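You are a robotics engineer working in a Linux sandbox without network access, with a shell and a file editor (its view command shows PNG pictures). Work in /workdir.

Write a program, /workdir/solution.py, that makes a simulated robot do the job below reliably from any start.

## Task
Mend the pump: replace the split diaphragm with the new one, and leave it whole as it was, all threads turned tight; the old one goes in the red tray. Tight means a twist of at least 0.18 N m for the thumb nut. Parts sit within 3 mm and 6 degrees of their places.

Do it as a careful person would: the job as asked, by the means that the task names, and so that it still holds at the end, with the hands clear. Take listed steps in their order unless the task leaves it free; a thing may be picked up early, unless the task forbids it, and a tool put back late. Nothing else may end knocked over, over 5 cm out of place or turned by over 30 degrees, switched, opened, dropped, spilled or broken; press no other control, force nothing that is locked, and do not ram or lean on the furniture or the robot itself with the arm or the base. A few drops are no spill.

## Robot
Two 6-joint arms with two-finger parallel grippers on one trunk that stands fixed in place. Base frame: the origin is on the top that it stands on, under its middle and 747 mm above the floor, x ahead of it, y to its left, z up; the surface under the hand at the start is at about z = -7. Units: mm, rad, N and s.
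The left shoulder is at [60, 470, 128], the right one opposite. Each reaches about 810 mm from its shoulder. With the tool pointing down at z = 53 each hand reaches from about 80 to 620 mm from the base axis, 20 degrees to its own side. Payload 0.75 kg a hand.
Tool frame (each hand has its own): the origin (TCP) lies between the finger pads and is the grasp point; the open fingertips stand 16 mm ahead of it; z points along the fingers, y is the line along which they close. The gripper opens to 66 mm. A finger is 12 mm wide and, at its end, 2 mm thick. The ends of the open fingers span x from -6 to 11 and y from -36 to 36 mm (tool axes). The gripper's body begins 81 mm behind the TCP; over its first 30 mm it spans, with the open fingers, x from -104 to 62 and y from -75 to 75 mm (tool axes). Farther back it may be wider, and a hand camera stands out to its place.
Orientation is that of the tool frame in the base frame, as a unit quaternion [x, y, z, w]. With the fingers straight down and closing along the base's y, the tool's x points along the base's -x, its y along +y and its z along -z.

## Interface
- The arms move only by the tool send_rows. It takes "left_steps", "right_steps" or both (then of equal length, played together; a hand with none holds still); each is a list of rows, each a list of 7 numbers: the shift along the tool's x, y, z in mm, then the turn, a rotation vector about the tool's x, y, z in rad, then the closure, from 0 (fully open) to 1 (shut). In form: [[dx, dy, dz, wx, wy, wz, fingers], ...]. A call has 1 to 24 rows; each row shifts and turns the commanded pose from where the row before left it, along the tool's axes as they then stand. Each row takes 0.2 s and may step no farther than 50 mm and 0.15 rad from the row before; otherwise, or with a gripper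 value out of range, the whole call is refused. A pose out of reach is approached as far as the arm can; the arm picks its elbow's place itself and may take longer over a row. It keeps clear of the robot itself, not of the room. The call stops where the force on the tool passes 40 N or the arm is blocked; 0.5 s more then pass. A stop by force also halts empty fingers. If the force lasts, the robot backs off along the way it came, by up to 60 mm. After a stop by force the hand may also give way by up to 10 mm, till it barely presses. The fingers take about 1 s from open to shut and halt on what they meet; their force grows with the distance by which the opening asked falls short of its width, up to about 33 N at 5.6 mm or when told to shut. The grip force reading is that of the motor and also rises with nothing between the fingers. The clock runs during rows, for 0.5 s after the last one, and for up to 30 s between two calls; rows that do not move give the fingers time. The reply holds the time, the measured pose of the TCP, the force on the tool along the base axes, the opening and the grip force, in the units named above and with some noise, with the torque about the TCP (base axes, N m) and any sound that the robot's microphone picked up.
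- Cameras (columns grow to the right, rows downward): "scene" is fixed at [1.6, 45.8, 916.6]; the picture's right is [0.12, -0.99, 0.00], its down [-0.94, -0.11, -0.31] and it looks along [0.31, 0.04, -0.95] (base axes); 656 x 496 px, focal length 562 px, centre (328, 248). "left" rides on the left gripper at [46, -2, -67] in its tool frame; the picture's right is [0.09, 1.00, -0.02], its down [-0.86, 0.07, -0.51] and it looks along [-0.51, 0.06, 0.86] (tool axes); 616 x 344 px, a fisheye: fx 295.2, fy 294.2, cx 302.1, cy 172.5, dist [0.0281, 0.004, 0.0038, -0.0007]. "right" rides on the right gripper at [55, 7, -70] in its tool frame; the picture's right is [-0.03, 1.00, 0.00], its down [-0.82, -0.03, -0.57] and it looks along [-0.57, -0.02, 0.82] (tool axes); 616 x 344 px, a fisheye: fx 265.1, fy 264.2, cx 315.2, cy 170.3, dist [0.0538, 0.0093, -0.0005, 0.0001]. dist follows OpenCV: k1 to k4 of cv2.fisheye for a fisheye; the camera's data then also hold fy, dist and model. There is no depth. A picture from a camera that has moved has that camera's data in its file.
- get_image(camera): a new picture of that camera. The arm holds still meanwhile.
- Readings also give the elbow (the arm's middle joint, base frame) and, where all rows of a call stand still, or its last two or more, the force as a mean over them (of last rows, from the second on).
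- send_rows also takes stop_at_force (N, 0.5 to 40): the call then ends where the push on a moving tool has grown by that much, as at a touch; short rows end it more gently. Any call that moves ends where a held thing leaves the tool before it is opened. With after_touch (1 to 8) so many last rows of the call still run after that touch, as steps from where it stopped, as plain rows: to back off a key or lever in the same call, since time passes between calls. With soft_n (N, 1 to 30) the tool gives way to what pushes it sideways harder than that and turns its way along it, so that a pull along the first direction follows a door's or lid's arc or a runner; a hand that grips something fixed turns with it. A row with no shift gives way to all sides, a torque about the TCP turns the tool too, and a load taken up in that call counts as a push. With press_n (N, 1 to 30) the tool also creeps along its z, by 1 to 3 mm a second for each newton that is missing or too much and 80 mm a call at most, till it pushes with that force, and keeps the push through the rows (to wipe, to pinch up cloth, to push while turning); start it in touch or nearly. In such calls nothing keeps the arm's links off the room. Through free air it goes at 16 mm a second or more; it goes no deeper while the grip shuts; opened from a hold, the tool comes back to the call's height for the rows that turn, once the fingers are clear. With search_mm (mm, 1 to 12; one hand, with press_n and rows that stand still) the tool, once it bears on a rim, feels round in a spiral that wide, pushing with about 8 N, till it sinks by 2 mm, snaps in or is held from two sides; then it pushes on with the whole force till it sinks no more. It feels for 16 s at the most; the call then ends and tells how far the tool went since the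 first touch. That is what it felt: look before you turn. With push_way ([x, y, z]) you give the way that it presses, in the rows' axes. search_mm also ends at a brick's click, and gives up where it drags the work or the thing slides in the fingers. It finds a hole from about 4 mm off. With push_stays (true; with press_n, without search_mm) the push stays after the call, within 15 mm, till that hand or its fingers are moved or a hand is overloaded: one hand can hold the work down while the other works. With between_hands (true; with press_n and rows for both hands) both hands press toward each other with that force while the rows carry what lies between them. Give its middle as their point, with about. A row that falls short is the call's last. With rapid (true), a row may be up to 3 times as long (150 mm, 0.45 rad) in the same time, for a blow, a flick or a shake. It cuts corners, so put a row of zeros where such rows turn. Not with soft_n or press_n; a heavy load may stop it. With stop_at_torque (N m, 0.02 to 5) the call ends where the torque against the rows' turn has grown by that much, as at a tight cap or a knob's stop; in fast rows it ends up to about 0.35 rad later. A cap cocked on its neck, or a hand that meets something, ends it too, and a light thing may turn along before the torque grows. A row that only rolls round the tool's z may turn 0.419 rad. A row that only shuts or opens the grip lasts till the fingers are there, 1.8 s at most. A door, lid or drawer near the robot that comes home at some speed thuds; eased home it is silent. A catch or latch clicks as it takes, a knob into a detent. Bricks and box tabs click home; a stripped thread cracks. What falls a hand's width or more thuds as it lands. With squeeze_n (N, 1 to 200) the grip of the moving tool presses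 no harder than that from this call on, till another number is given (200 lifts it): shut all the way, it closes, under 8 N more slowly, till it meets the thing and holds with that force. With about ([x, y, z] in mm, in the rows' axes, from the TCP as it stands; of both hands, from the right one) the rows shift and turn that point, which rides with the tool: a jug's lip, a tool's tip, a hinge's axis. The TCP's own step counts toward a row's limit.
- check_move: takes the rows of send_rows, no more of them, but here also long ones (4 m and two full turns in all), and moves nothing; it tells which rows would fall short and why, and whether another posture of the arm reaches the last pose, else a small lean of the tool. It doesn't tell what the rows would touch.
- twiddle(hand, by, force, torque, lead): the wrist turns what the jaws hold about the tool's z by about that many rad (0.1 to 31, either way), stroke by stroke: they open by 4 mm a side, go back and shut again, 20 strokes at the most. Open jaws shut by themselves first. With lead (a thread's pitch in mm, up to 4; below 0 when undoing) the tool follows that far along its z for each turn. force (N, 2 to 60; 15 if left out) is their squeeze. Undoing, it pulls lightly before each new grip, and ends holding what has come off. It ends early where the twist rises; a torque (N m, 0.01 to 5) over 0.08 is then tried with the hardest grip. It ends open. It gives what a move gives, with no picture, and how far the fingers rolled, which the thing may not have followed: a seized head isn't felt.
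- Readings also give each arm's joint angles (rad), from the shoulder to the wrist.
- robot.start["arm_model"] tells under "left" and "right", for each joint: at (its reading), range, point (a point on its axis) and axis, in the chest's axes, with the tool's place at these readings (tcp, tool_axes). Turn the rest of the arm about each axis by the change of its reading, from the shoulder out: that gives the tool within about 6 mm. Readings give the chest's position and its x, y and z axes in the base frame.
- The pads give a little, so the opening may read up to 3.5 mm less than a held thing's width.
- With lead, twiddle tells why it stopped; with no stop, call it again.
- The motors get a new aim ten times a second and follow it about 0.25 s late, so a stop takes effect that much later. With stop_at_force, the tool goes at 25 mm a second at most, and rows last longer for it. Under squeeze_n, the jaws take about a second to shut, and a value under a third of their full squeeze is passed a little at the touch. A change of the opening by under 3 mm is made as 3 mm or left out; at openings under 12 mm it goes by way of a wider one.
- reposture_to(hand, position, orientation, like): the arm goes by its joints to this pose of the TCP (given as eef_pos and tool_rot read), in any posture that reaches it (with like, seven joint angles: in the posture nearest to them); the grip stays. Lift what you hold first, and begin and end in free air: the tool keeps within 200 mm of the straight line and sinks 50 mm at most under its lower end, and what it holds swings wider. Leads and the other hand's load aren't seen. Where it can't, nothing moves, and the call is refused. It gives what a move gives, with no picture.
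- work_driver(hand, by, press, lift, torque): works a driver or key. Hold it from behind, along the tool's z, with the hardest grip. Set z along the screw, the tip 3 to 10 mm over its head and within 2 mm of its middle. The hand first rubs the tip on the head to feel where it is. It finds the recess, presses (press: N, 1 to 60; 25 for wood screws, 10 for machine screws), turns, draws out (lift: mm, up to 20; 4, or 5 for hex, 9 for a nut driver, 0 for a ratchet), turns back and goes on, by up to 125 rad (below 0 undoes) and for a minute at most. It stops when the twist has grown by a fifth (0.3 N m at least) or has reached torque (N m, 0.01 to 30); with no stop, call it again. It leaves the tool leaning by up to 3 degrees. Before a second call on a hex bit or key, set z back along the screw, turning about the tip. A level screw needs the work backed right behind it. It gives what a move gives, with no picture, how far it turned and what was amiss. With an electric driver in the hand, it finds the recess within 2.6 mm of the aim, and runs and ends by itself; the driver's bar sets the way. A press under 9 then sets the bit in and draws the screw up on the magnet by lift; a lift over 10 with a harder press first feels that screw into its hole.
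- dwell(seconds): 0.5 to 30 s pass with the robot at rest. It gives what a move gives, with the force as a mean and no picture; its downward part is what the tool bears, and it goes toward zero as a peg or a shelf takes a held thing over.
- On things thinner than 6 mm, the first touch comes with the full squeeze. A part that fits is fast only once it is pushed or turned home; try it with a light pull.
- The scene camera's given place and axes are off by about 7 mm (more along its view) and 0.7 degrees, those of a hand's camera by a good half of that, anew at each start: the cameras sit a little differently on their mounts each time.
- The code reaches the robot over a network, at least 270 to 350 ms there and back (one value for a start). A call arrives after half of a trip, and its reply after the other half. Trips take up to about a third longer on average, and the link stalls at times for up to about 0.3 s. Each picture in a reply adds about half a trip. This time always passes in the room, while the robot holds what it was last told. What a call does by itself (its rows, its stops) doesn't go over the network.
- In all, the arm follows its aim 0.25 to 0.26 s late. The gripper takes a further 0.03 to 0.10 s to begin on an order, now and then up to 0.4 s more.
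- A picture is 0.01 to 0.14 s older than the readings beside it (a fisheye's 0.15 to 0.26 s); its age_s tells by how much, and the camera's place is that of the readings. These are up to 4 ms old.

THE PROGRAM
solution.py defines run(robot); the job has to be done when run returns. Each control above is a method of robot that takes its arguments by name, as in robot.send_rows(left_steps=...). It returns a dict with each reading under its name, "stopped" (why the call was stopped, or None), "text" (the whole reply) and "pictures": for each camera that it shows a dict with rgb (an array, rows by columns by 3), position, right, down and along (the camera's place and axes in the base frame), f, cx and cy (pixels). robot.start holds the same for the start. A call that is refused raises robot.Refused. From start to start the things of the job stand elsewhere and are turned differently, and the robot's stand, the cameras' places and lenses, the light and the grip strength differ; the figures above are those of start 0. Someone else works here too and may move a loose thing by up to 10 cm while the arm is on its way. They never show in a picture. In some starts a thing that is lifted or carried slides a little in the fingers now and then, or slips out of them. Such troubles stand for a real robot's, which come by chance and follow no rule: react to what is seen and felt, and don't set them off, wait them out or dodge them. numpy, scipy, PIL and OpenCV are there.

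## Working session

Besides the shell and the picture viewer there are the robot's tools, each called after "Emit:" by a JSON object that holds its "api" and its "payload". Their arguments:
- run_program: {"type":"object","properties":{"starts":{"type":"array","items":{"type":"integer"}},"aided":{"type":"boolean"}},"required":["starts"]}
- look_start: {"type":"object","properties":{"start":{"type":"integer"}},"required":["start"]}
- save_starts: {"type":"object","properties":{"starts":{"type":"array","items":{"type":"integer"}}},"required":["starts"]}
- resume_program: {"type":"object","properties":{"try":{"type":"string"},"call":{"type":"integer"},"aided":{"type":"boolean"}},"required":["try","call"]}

Start 0 reads:
clock: 0.0
left_eef_pos: [323.1, 146.2, 244.6]
left_tool_rot: [0.001, 1.0, 0.005, -0.003]
left_contact_force: [-0.5, -0.4, -0.5]
left_wrist_torque: [-0.03, -0.02, 0.01]
left_grip_width: 65.9
left_gripper_force: 0.0
left_joint angles: [0.888, 0.215, 0.0, 1.237, 0.0, 1.703, 0.887]
left_elbow: [136.9, 374.9, 408.8]
right_eef_pos: [336.2, -111.2, 214.6]
right_tool_rot: [0.0, 1.0, -0.004, -0.003]
right_contact_force: [0.8, -0.3, 0.8]
right_wrist_torque: [-0.05, 0.01, 0.02]
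right_grip_width: 65.9
right_gripper_force: 0.0
right_joint angles: [0.915, 0.339, 0.0, 1.155, 0.0, 1.66, 0.915]
right_elbow: [155.0, -347.0, 391.1]
chest position: [-0.1, 0.0, 128.1]
chest axes: [[1.0, 0.0, 0.0], [0.0, 1.0, 0.0], [0.0, 0.0, 1.0]]
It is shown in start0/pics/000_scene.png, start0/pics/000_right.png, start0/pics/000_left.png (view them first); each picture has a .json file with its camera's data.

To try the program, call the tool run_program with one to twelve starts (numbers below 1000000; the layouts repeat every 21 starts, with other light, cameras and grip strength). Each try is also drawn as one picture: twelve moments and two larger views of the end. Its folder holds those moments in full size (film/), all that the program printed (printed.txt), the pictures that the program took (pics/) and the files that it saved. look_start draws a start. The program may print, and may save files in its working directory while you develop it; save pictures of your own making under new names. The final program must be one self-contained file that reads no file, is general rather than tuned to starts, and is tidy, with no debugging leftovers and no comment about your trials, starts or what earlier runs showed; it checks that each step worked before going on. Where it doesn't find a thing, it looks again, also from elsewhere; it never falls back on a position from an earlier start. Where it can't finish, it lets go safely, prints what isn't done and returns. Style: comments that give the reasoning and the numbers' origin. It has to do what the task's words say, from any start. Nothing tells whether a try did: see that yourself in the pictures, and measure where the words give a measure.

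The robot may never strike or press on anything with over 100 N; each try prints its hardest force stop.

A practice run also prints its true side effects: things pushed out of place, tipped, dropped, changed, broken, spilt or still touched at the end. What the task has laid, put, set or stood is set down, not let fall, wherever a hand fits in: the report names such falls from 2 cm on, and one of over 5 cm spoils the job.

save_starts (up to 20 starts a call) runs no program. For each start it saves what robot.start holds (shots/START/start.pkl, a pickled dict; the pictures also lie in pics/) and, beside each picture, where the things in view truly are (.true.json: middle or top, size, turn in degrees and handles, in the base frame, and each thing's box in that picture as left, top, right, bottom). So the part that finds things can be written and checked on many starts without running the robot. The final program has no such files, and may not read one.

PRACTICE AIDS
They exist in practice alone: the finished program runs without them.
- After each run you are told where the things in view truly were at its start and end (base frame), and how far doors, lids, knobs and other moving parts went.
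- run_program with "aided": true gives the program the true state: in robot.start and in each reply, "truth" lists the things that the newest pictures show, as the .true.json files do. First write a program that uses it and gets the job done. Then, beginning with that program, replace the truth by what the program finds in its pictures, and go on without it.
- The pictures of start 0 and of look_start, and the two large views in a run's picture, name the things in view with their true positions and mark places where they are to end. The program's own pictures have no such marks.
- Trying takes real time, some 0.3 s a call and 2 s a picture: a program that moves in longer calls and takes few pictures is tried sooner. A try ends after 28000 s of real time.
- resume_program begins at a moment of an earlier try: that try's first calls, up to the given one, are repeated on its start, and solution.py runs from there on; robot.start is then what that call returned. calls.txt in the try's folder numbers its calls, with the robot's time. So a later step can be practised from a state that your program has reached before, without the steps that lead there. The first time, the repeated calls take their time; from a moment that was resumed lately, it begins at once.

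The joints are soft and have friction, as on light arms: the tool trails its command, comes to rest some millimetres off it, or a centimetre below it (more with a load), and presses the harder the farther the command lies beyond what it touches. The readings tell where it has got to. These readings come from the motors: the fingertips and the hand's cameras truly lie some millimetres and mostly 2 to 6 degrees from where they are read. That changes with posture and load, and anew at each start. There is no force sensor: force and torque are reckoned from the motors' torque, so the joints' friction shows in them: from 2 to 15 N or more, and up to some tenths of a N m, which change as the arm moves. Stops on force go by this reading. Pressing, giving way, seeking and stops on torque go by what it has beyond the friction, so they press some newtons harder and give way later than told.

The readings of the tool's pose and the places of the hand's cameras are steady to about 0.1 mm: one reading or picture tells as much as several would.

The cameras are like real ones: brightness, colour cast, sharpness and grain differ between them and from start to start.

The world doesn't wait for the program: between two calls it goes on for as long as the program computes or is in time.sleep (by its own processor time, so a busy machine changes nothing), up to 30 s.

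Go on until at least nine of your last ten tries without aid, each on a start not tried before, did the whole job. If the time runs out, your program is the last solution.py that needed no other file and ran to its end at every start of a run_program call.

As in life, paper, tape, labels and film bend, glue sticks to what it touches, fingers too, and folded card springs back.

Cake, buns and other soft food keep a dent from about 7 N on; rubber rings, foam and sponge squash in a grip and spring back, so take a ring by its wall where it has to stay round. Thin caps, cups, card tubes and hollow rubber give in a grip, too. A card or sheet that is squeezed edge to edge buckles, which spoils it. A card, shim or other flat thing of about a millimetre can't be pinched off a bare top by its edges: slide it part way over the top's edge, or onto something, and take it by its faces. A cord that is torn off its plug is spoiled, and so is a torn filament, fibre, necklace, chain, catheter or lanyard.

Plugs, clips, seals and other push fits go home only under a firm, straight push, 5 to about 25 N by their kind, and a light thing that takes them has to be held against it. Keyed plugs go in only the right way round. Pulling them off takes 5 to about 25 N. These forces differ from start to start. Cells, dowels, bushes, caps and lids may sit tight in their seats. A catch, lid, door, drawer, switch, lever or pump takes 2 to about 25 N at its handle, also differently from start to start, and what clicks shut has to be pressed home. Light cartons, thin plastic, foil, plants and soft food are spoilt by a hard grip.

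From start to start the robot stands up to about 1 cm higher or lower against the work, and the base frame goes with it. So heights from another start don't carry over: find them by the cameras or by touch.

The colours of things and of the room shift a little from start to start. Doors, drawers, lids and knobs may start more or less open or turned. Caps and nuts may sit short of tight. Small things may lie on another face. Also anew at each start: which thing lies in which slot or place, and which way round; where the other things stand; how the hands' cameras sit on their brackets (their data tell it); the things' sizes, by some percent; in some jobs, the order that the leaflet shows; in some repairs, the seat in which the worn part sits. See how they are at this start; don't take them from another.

```bash
cd /workdir; ls -laR . | head -50; cat start0/pics/*.json; nproc; free -g; python3 -c "import cv2, scipy, numpy; print(cv2.__version__, scipy.__version__, numpy.__version__)"; pip list 2>/dev/null
```

```text
.:
total 16
drwxr-xr-x  4 agent agent 4096 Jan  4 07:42 .
drwxr-xr-x 22 root  root  4096 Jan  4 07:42 ..
drwxr-xr-x  2 agent agent 4096 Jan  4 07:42 pics
drwxr-xr-x  3 agent agent 4096 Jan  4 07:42 start0

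./pics:
total 8
drwxr-xr-x 2 agent agent 4096 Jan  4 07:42 .
drwxr-xr-x 4 agent agent 4096 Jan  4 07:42 ..

./start0:
total 12
drwxr-xr-x 3 agent agent 4096 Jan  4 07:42 .
drwxr-xr-x 4 agent agent 4096 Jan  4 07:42 ..
drwxr-xr-x 2 agent agent 4096 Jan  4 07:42 pics

./start0/pics:
total 1084
drwxr-xr-x 2 agent agent   4096 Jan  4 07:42 .
drwxr-xr-x 3 agent agent   4096 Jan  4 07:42 ..
-rw-r--r-- 1 agent agent    270 Jan  1  1970 000_left.json
-rw-r--r-- 1 agent agent 316489 Jan  1  1970 000_left.png
-rw-r--r-- 1 agent agent    273 Jan  1  1970 000_right.json
-rw-r--r-- 1 agent agent 290816 Jan  1  1970 000_right.png
-rw-r--r-- 1 agent agent    191 Jan  1  1970 000_scene.json
-rw-r--r-- 1 agent agent 477659 Jan  1  1970 000_scene.png
{"position": [277.0, 144.9, 312.5], "right": [-0.0886, 0.9957, 0.0302], "down": [0.8617, 0.0614, 0.5037], "along": [0.4996, 0.0707, -0.8633], "f": 295.2, "cx": 302.1, "cy": 172.5, "fy": 294.2, "dist": [0.0281, 0.004, 0.0038, -0.0007], "model": "fisheye", "age_s": 0.166}{"position": [281.4, -103.7, 285.6], "right": [0.0333, 0.9994, -0.0069], "down": [0.827, -0.0236, 0.5617], "along": [0.5612, -0.0244, -0.8274], "f": 265.1, "cx": 315.2, "cy": 170.3, "fy": 264.2, "dist": [0.0538, 0.0093, -0.0005, 0.0001], "model": "fisheye", "age_s": 0.187}{"position": [1.6, 45.8, 916.6], "right": [0.1167, -0.9932, 0.0], "down": [-0.9436, -0.1109, -0.312], "along": [0.3099, 0.0364, -0.9501], "f": 562.2, "cx": 328.0, "cy": 248.0, "age_s": 0.041}2
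               total        used        free      shared  buff/cache   available
Mem:               3           0           3           0           0           3
Swap:              0           0           0
4.12.0 1.16.1 2.3.5
```

View /workdir/start0/pics/000_scene.png

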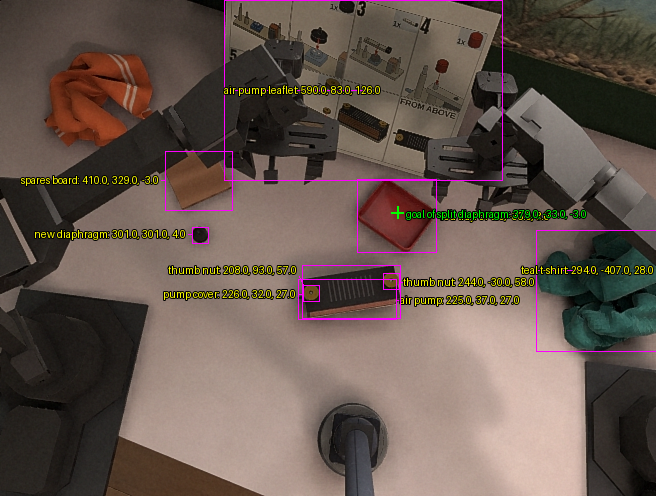

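View /workdir/start0/pics/000_right.png

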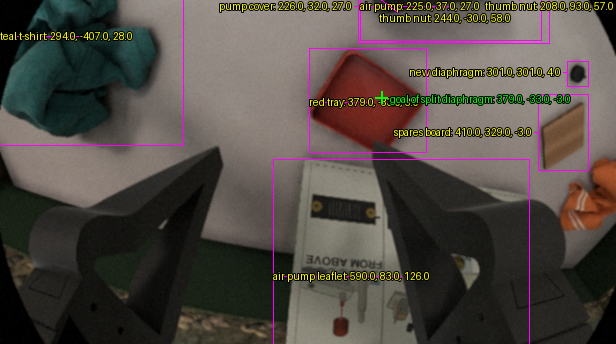

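View /workdir/start0/pics/000_left.png

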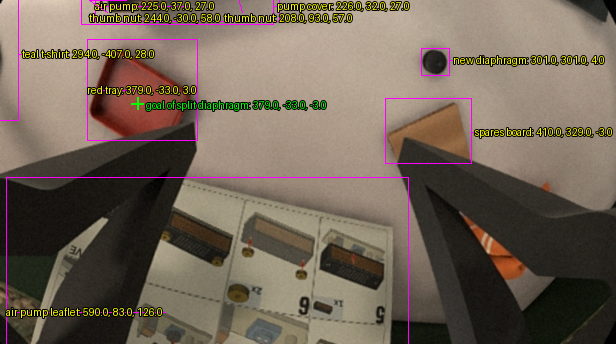

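Emit:
{"api": "save_starts", "payload": {"starts": [0,1,2,3,4,5,6,7,8,9,10,11,12,13,14,15,16,17,18,19]}}

```text
shots/0: start.pkl, pics/000_scene.true.json, pics/000_right.true.json, pics/000_left.true.json
shots/1: start.pkl, pics/000_scene.true.json, pics/000_right.true.json, pics/000_left.true.json
shots/2: start.pkl, 
shots/3: start.pkl, pics/000_scene.true.json, pics/000_right.true.json, pics/000_left.true.json
shots/4: start.pkl, pics/000_scene.true.json, pics/000_right.true.json, pics/000_left.true.json
shots/5: start.pkl, pics/000_scene.true.json, pics/000_right.true.json, pics/000_left.true.json
shots/6: start.pkl, 
shots/7: start.pkl, pics/000_scene.true.json, pics/000_right.true.json, pics/000_left.true.json
shots/8: start.pkl, pics/000_scene.true.json, pics/000_right.true.json, pics/000_left.true.json
shots/9: start.pkl, pics/000_scene.true.json, pics/000_right.true.json, pics/000_left.true.json
shots/10: start.pkl, 
shots/11: start.pkl, 
shots/12: start.pkl, pics/000_scene.true.json, pics/000_right.true.json, pics/000_left.true.json
shots/13: start.pkl, pics/000_scene.true.json, pics/000_right.true.json, pics/000_left.true.json
shots/14: start.pkl, pics/000_scene.true.json, pics/000_right.true.json, pics/000_left.true.json
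shots/15: start.pkl, 
shots/16: start.pkl, pics/000_scene.true.json, pics/000_right.true.json, pics/000_left.true.json
shots/17: start.pkl, pics/000_scene.true.json, pics/000_right.true.json, pics/000_left.true.json
shots/18: start.pkl, 
shots/19: start.pkl, pics/000_scene.true.json, pics/000_right.true.json, pics/000_left.true.json
```

```bash
cd /workdir; ls -R shots/0 shots/2; cat shots/0/pics/000_scene.true.json; echo; python3 -c "
import pickle
s=pickle.load(open('shots/0/start.pkl','rb'))
for k,v in s.items():
    if k=='pictures':
        for c,p in v.items(): print(c,{a:(b if a!='rgb' else b.shape) for a,b in p.items()})
    else: print(k,v)
s=pickle.load(open('shots/2/start.pkl','rb'))
print(s)
"
```

```text
shots/0:
pics
start.pkl

shots/0/pics:
000_left.json
000_left.png
000_left.true.json
000_right.json
000_right.png
000_right.true.json
000_scene.json
000_scene.png
000_scene.true.json

shots/2:
pics
start.pkl

shots/2/pics:
000_left.json
000_left.png
000_right.json
000_right.png
000_scene.json
000_scene.png
{"time_s": 0.0, "things": [{"name": "air pump", "centre": [225.0, 37.0, 27.0], "size": [161.0, 54.0, 67.0], "yaw": -74.0, "tilt": 0, "foot_top_z": [-7.0, 60.0], "box": [298, 279, 396, 319]}, {"name": "pump cover", "centre": [226.0, 32.0, 27.0], "size": [150.0, 54.0, 46.0], "yaw": -74.0, "tilt": 0, "foot_top_z": [4.0, 50.0], "box": [302, 265, 400, 318]}, {"name": "new diaphragm", "centre": [301.0, 301.0, 4.0], "size": [27.0, 27.0, 21.0], "yaw": 143.0, "tilt": 0, "foot_top_z": [-7.0, 14.0], "box": [192, 227, 208, 243]}, {"name": "thumb nut", "centre": [208.0, 93.0, 57.0], "size": [23.0, 23.0, 12.0], "yaw": -32.0, "tilt": 0, "foot_top_z": [51.0, 63.0], "box": [303, 285, 319, 301]}, {"name": "thumb nut", "centre": [244.0, -30.0, 58.0], "size": [23.0, 23.0, 12.0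], "yaw": -79.0, "tilt": 0, "foot_top_z": [52.0, 64.0], "box": [383, 273, 399, 289]}, {"name": "scrap", "top": [379.0, -33.0, -3.0], "size": [106.0, 87.0], "yaw": 60.0}, {"name": "red tray", "centre": [379.0, -33.0, 3.0], "size": [112.0, 92.0, 20.0], "yaw": 60.0, "tilt": 0, "foot_top_z": [-7.0, 13.0], "box": [357, 179, 436, 252]}, {"name": "air pump leaflet", "centre": [590.0, 83.0, 126.0], "size": [420.0, 193.0, 265.0], "yaw": -101.0, "tilt": 0, "foot_top_z": [-7.0, 258.0], "box": [224, 0, 502, 180]}, {"name": "spares board", "centre": [410.0, 329.0, -3.0], "size": [96.0, 96.0, 9.0], "yaw": -56.0, "tilt": 0, "foot_top_z": [-7.0, 2.0], "box": [165, 151, 232, 210]}, {"name": "teal t-shirt", "centre": [294.0, -407.0, 28.0], "corners": [[190.0, -352.0, -4.0], [325.0, -503.0, 52.0], [388.0, -432.0, 24.0], [306.0, -284.0, -2.0]], "top_z": 96.0, "own_corners": [[305.0, -472.0, -6.0], [270.0, -411.0, -6.0], [329.0, -307.0, -6.0], [338.0, -393.0, -6.0]], "lies_open": 0.17, "neck": [319.0, -397.0, 70.0], "box": [536, 230, 656, 351]}]}
stopped None
text clock: 0.0
left_eef_pos: [323.1, 146.2, 244.6]
left_tool_rot: [0.001, 1.0, 0.005, -0.003]
left_contact_force: [-0.5, -0.4, -0.5]
left_wrist_torque: [-0.03, -0.02, 0.01]
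left_grip_width: 65.9
left_gripper_force: 0.0
left_joint angles: [0.888, 0.215, 0.0, 1.237, 0.0, 1.703, 0.887]
left_elbow: [136.9, 374.9, 408.8]
right_eef_pos: [336.2, -111.2, 214.6]
right_tool_rot: [0.0, 1.0, -0.004, -0.003]
right_contact_force: [0.8, -0.3, 0.8]
right_wrist_torque: [-0.05, 0.01, 0.02]
right_grip_width: 65.9
right_gripper_force: 0.0
right_joint angles: [0.915, 0.339, 0.0, 1.155, 0.0, 1.66, 0.915]
right_elbow: [155.0, -347.0, 391.1]
chest position: [-0.1, 0.0, 128.1]
chest axes: [[1.0, 0.0, 0.0], [0.0, 1.0, 0.0], [0.0, 0.0, 1.0]]
clock 0.0
left_eef_pos [323.1, 146.2, 244.6]
left_tool_rot [0.001, 1.0, 0.005, -0.003]
left_contact_force [-0.5, -0.4, -0.5]
left_wrist_torque [-0.03, -0.02, 0.01]
left_grip_width 65.9
left_gripper_force 0.0
left_joint angles [0.888, 0.215, 0.0, 1.237, 0.0, 1.703, 0.887]
left_elbow [136.9, 374.9, 408.8]
right_eef_pos [336.2, -111.2, 214.6]
right_tool_rot [0.0, 1.0, -0.004, -0.003]
right_contact_force [0.8, -0.3, 0.8]
right_wrist_torque [-0.05, 0.01, 0.02]
right_grip_width 65.9
right_gripper_force 0.0
right_joint angles [0.915, 0.339, 0.0, 1.155, 0.0, 1.66, 0.915]
right_elbow [155.0, -347.0, 391.1]
chest position [-0.1, 0.0, 128.1]
chest axes [[1.0, 0.0, 0.0], [0.0, 1.0, 0.0], [0.0, 0.0, 1.0]]
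scene {'position': array([  1.6,  45.8, 916.6]), 'right': array([ 0.1167, -0.9932,  0.    ]), 'down': array([-0.9436, -0.1109, -0.312 ]), 'along': array([ 0.3099,  0.0364, -0.9501]), 'f': 562.2, 'cx': 328.0, 'cy': 248.0, 'age_s': 0.041, 'rgb': (496, 656, 3)}
right {'position': array([ 281.4, -103.7,  285.6]), 'right': array([ 0.0333,  0.9994, -0.0069]), 'down': array([ 0.827 , -0.0236,  0.5617]), 'along': array([ 0.5612, -0.0244, -0.8274]), 'f': 265.1, 'cx': 315.2, 'cy': 170.3, 'fy': 264.2, 'dist': array([ 0.0538,  0.0093, -0.0005,  0.0001]), 'model': 'fisheye', 'age_s': 0.187, 'rgb': (344, 616, 3)}
left {'position': array([277. , 144.9, 312.5]), 'right': array([-0.0886,  0.9957,  0.0302]), 'down': array([0.8617, 0.0614, 0.5037]), 'along': array([ 0.4996,  0.0707, -0.8633]), 'f': 295.2, 'cx': 302.1, 'cy': 172.5, 'fy': 294.2, 'dist': array([ 0.0281,  0.004 ,  0.0038, -0.0007]), 'model': 'fisheye', 'age_s': 0.166, 'rgb': (344, 616, 3)}
arm_model {'left': {'at': [0.88855, 0.21415, 0.00017, 1.23709, 0.00017, 1.70379, 0.88698], 'range': [[-3.05433, 3.05433], [-1.81514, 1.22173], [0.0, 0.0], [0.03491, 3.10669], [-3.05433, 3.05433], [-1.8326, 2.19911], [-3.05433, 3.05433]], 'point': [[60.0, 470.0, -48.0], [60.0, 470.0, 0.0], [60.0, 470.0, 0.0], [136.9, 375.4, 280.5], [262.1, 221.2, 304.4], [324.7, 144.2, 316.3], [323.8, 145.2, 211.6]], 'axis': [[0.0, 0.0, -1.0], [0.7762, 0.6305, 0.0], [0.0, 0.0, 0.0], [0.7762, 0.6305, 0.0], [-0.626, 0.7707, -0.1193], [0.7762, 0.6305, -0.0001], [0.0086, -0.0103, 0.9999]], 'slides': [False, False, False, False, False, False, False], 'tcp': [323.0, 146.2, 116.6], 'tool_axes': [[-1.0, 0.0009, 0.0078], [0.001, 0.9999, 0.0103], [-0.0078, 0.0103, -0.9999]]}, 'right': {'at': [0.9149, 0.3379, 0.0, 1.15576, -0.00035, 1.65894, 0.91403], 'range': [[-3.05433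, 3.05433], [-1.81514, 1.22173], [0.0, 0.0], [0.03491, 3.10669], [-3.05433, 3.05433], [-1.8326, 2.19911], [-3.05433, 3.05433]], 'point': [[60.0, -470.0, -48.0], [60.0, -470.0, 0.0], [60.0, -470.0, 0.0], [154.9, -346.7, 263.3], [276.5, -188.6, 278.8], [337.3, -109.6, 286.5], [336.6, -110.6, 181.7]], 'axis': [[0.0, 0.0, 1.0], [-0.7925, 0.6099, 0.0], [0.0, 0.0, 0.0], [-0.7925, 0.6099, 0.0], [0.608, 0.7902, 0.0771], [-0.7925, 0.6099, -0.0004], [-0.0064, -0.0089, -0.9999]], 'slides': [False, False, False, False, False, False, False], 'tcp': [336.1, -111.4, 86.7], 'tool_axes': [[-1.0, -0.0001, 0.0056], [-0.0001, 1.0, -0.0089], [-0.0056, -0.0089, -0.9999]]}}
{'stopped': None, 'text': 'clock: 0.0\nleft_eef_pos: [363.8, 207.4, 215.3]\nleft_tool_rot: [0.001, 1.0, 0.004, -0.004]\nleft_contact_force: [-0.5, 0.7, -0.1]\nleft_wrist_torque: [0.01, 0.02, 0.03]\nleft_grip_width: 66.0\nleft_gripper_force: 0.1\nleft_joint angles: [0.712, 0.148, 0.0, 1.426, 0.0, 1.578, 0.71]\nleft_elbow: [138.1, 402.0, 416.1]\nright_eef_pos: [325.3, -141.0, 256.6]\nright_tool_rot: [0.0, 1.0, -0.006, -0.004]\nright_contact_force: [-0.6, -1.1, -0.4]\nright_wrist_torque: [0.01, -0.02, -0.03]\nright_grip_width: 66.0\nright_gripper_force: 0.0\nright_joint angles: [0.892, 0.244, 0.0, 1.154, 0.0, 1.759, 0.892]\nright_elbow: [141.9, -369.2, 405.0]\nchest position: [0.1, -0.0, 128.1]\nchest axes: [[1.0, -0.0005, 0.0], [0.0005, 1.0, 0.0], [0.0, 0.0, 1.0]]', 'clock': 0.0, 'left_eef_pos': [363.8, 207.4, 215.3], 'left_tool_rot': [0.001, 1.0, 0.004, -0.004], 'left_contact_force': [-0.5, 0.7, -0.1], 'left_wrist_torque': [0.01, 0.02, 0.03], 'left_grip_width': 66.0, 'left_gripper_force': 0.1, 'left_joint angles': [0.712, 0.148, 0.0, 1.426, 0.0, 1.578, 0.71], 'left_elbow': [138.1, 402.0, 416.1], 'right_eef_pos': [325.3, -141.0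, 256.6], 'right_tool_rot': [0.0, 1.0, -0.006, -0.004], 'right_contact_force': [-0.6, -1.1, -0.4], 'right_wrist_torque': [0.01, -0.02, -0.03], 'right_grip_width': 66.0, 'right_gripper_force': 0.0, 'right_joint angles': [0.892, 0.244, 0.0, 1.154, 0.0, 1.759, 0.892], 'right_elbow': [141.9, -369.2, 405.0], 'chest position': [0.1, -0.0, 128.1], 'chest axes': [[1.0, -0.0005, 0.0], [0.0005, 1.0, 0.0], [0.0, 0.0, 1.0]], 'pictures': {'scene': {'position': array([-176.2,  419.1,  782.5]), 'right': array([-0.7216, -0.6923,  0.    ]), 'down': array([-0.4928,  0.5137, -0.7023]), 'along': array([ 0.4862, -0.5068, -0.7119]), 'f': 681.4, 'cx': 328.0, 'cy': 248.0, 'age_s': 0.041, 'rgb': array([[[246, 253, 249],
        [243, 250, 246],
        [244, 251, 247],
        ...,
        [ 17,  13,  14],
        [ 15,   9,  12],
        [ 17,  11,  16]],

       [[244, 250, 247],
        [245, 251, 248],
        [245, 252, 248],
        ...,
        [ 16,  10,  13],
        [ 16,   9,  13],
        [ 20,  14,  18]],

       [[244, 251, 247],
        [244, 251, 247],
        [244, 251, 247],
        ...,
        [ 14,   9,  12],
        [ 16,  10,  14],
        [ 21,  15,  19]],

       ...,

       [[ 22,  22,  20],
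        [ 22,  23,  20],
        [ 21,  23,  20],
        ...,
        [ 87,  70,  57],
        [ 86,  68,  56],
        [ 84,  66,  54]],

       [[ 22,  23,  21],
        [ 22,  23,  20],
        [ 22,  23,  20],
        ...,
        [ 86,  70,  57],
        [ 86,  69,  56],
        [ 85,  66,  55]],

       [[ 22,  22,  20],
        [ 22,  22,  19],
        [ 21,  23,  20],
        ...,
        [ 86,  70,  57],
        [ 85,  68,  55],
        [ 85,  67,  55]]], shape=(496, 656, 3), dtype=uint8)}, 'right': {'position': array([ 275.5, -143.1,  325.4]), 'right': array([ 0.0868,  0.995 , -0.0488]), 'down': array([ 0.825 , -0.0443,  0.5635]), 'along': array([ 0.5585, -0.0892, -0.8247]), 'f': 269.4, 'cx': 302.6, 'cy': 170.9, 'fy': 268.5, 'dist': array([ 0.027 ,  0.0055, -0.    , -0.0009]), 'model': 'fisheye', 'age_s': 0.186, 'rgb': array([[[ 0,  1,  1],
        [ 1,  0,  2],
        [ 4,  4,  2],
        ...,
        [ 2,  2,  0],
        [ 1,  2,  1],
        [ 8, 10,  6]],

       [[ 2,  2,  0],
        [ 0,  0,  0],
        [ 5,  1,  3],
        ...,
        [ 3,  0,  0],
        [ 0,  1,  0],
        [ 3,  8,  3]],

       [[ 3,  4,  1],
        [ 0,  0,  0],
        [ 0,  0,  0],
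        ...,
        [ 1,  0,  0],
        [ 0,  0,  0],
        [ 0,  0,  0]],

       ...,

       [[ 0,  0,  0],
        [ 0,  0,  0],
        [ 0,  0,  0],
        ...,
        [ 0,  0,  0],
        [ 0,  0,  0],
        [ 4,  2,  1]],

       [[ 0,  0,  0],
        [ 1,  0,  0],
        [ 0,  0,  0],
        ...,
        [ 0,  0,  0],
        [ 1,  0,  0],
        [ 6,  0,  3]],

       [[ 1,  0,  1],
        [ 2,  0,  0],
        [ 1,  1,  3],
        ...,
        [ 0,  0,  0],
        [ 1,  0,  0],
        [ 1,  0,  1]]], shape=(344, 616, 3), dtype=uint8)}, 'left': {'position': array([314.4, 199.7, 288.9]), 'right': array([-0.033 ,  0.9978,  0.0581]), 'down': array([ 0.8512, -0.0025,  0.5249]), 'along': array([ 0.5238,  0.0667, -0.8492]), 'f': 266.7, 'cx': 298.8, 'cy': 174.0, 'fy': 265.8, 'dist': array([0.0252, 0.0011, 0.003 , 0.0002]), 'model': 'fisheye', 'age_s': 0.192, 'rgb': array([[[0, 0, 0],
        [0, 0, 0],
        [0, 0, 0],
        ...,
        [0, 0, 0],
        [0, 0, 0],
        [0, 0, 0]],

       [[1, 0, 1],
        [0, 0, 0],
        [0, 0, 0],
        ...,
        [2, 1, 2],
        [2, 2, 2],
        [0, 0, 0]],

       [[1, 1, 3],
        [0, 0, 0],
        [0, 0, 0],
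        ...,
        [1, 0, 1],
        [1, 1, 1],
        [0, 0, 0]],

       ...,

       [[0, 0, 0],
        [0, 0, 0],
        [2, 1, 1],
        ...,
        [0, 0, 0],
        [1, 0, 0],
        [4, 3, 2]],

       [[0, 1, 0],
        [0, 0, 0],
        [1, 3, 2],
        ...,
        [0, 0, 0],
        [2, 0, 0],
        [4, 3, 3]],

       [[0, 0, 1],
        [0, 0, 1],
        [1, 2, 1],
        ...,
        [0, 0, 0],
        [0, 0, 0],
        [3, 2, 4]]], shape=(344, 616, 3), dtype=uint8)}}, 'arm_model': {'left': {'at': [0.71227, 0.14818, 0.00017, 1.42506, 0.0, 1.57848, 0.71087], 'range': [[-3.05433, 3.05433], [-1.81514, 1.22173], [0.0, 0.0], [0.03491, 3.10669], [-3.05433, 3.05433], [-1.8326, 2.19911], [-3.05433, 3.05433]], 'point': [[60.0, 470.0, -48.0], [60.0, 470.0, 0.0], [60.0, 470.0, 0.0], [138.1, 402.6, 288.0], [289.5, 271.8, 287.5], [365.1, 206.5, 287.2], [364.3, 207.2, 182.5]], 'axis': [[0.0, 0.0, -1.0], [0.6536, 0.7568, 0.0], [0.0, 0.0, 0.0], [0.6536, 0.7568, 0.0], [-0.7568, 0.6536, 0.0024], [0.6536, 0.7568, 0.0], [0.0077, -0.0067, 0.9999]], 'slides': [False, False, False, False, False, False, False], 'tcp': [363.7, 207.8, 87.5], 'tool_axes': [[-1.0, 0.0007, 0.0069], [0.0008, 1.0, 0.0067], [-0.0069, 0.0067, -1.0]]}, 'right': {'at': [0.89204, 0.24365, 0.0, 1.15436, 0.00035, 1.75877, 0.89134], 'range': [[-3.05433, 3.05433], [-1.81514, 1.22173], [0.0, 0.0], [0.03491, 3.10669], [-3.05433, 3.05433], [-1.8326, 2.19911], [-3.05433, 3.05433]], 'point': [[60.0, -470.0, -48.0], [60.0, -470.0, 0.0], [60.0, -470.0, 0.0], [141.7, -368.7, 276.8], [265.4, -215.3, 311.2], [327.2, -138.7, 328.4], [326.2, -139.9, 223.7]], 'axis': [[0.0, 0.0, 1.0], [-0.7784, 0.6278, 0.0], [0.0, 0.0, 0.0], [-0.7784, 0.6278, 0.0], [0.6184, 0.7668, 0.172], [-0.7784, 0.6278, 0.0003], [-0.0096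, -0.0115, -0.9999]], 'slides': [False, False, False, False, False, False, False], 'tcp': [325.4, -141.0, 128.7], 'tool_axes': [[-1.0, 0.0, 0.0088], [-0.0001, 0.9999, -0.0115], [-0.0088, -0.0115, -0.9999]]}}}
```

```bash
cd /workdir; mkdir -p dev view; cat > dev/mont.py <<'E'
import sys, cv2, numpy as np
def mont(files, out, cols=3, scale=1.0, labels=None):
    ims=[]
    for i,f in enumerate(files):
        im=cv2.imread(f) if isinstance(f,str) else f.copy()
        if scale!=1: im=cv2.resize(im,None,fx=scale,fy=scale,interpolation=cv2.INTER_AREA if scale<1 else cv2.INTER_CUBIC)
        lab=labels[i] if labels else (f if isinstance(f,str) else str(i))
        cv2.putText(im,str(lab)[-40:],(3,14),0,0.45,(0,255,255),1)
        ims.append(im)
    h=max(i.shape[0] for i in ims); w=max(i.shape[1] for i in ims)
    rows=(len(ims)+cols-1)//cols
    M=np.zeros((rows*h,cols*w,3),np.uint8)
    for k,i in enumerate(ims):
        M[k//cols*h:k//cols*h+i.shape[0],k%cols*w:k%cols*w+i.shape[1]]=i
    cv2.imwrite(out,M)
if __name__=='__main__':
    mont(sys.argv[4:],sys.argv[1],int(sys.argv[2]),float(sys.argv[3]))
E
python3 dev/mont.py view/a.png 3 1 shots/{1,2,3,4,5,6,7,8,9}/pics/000_scene.png; python3 dev/mont.py view/b.png 3 1 shots/{10,11,12,13,14,15,16,17,18}/pics/000_scene.png; which gcc g++ cc; python3 -c "import torch"; python3 -c "import sklearn"; python3 -c "import numba"; python3 -c "import matplotlib"; python3 -V
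```

```text
Python 3.13.15which: no gcc in (/usr/local/sbin:/usr/local/bin:/usr/sbin:/usr/bin:/sbin:/bin)
which: no g++ in (/usr/local/sbin:/usr/local/bin:/usr/sbin:/usr/bin:/sbin:/bin)
which: no cc in (/usr/local/sbin:/usr/local/bin:/usr/sbin:/usr/bin:/sbin:/bin)
Traceback (most recent call last):
  File "<string>", line 1, in <module>
    import torch
ModuleNotFoundError: No module named 'torch'
Traceback (most recent call last):
  File "<string>", line 1, in <module>
    import sklearn
ModuleNotFoundError: No module named 'sklearn'
Traceback (most recent call last):
  File "<string>", line 1, in <module>
    import numba
ModuleNotFoundError: No module named 'numba'
Traceback (most recent call last):
  File "<string>", line 1, in <module>
    import matplotlib
ModuleNotFoundError: No module named 'matplotlib'
```

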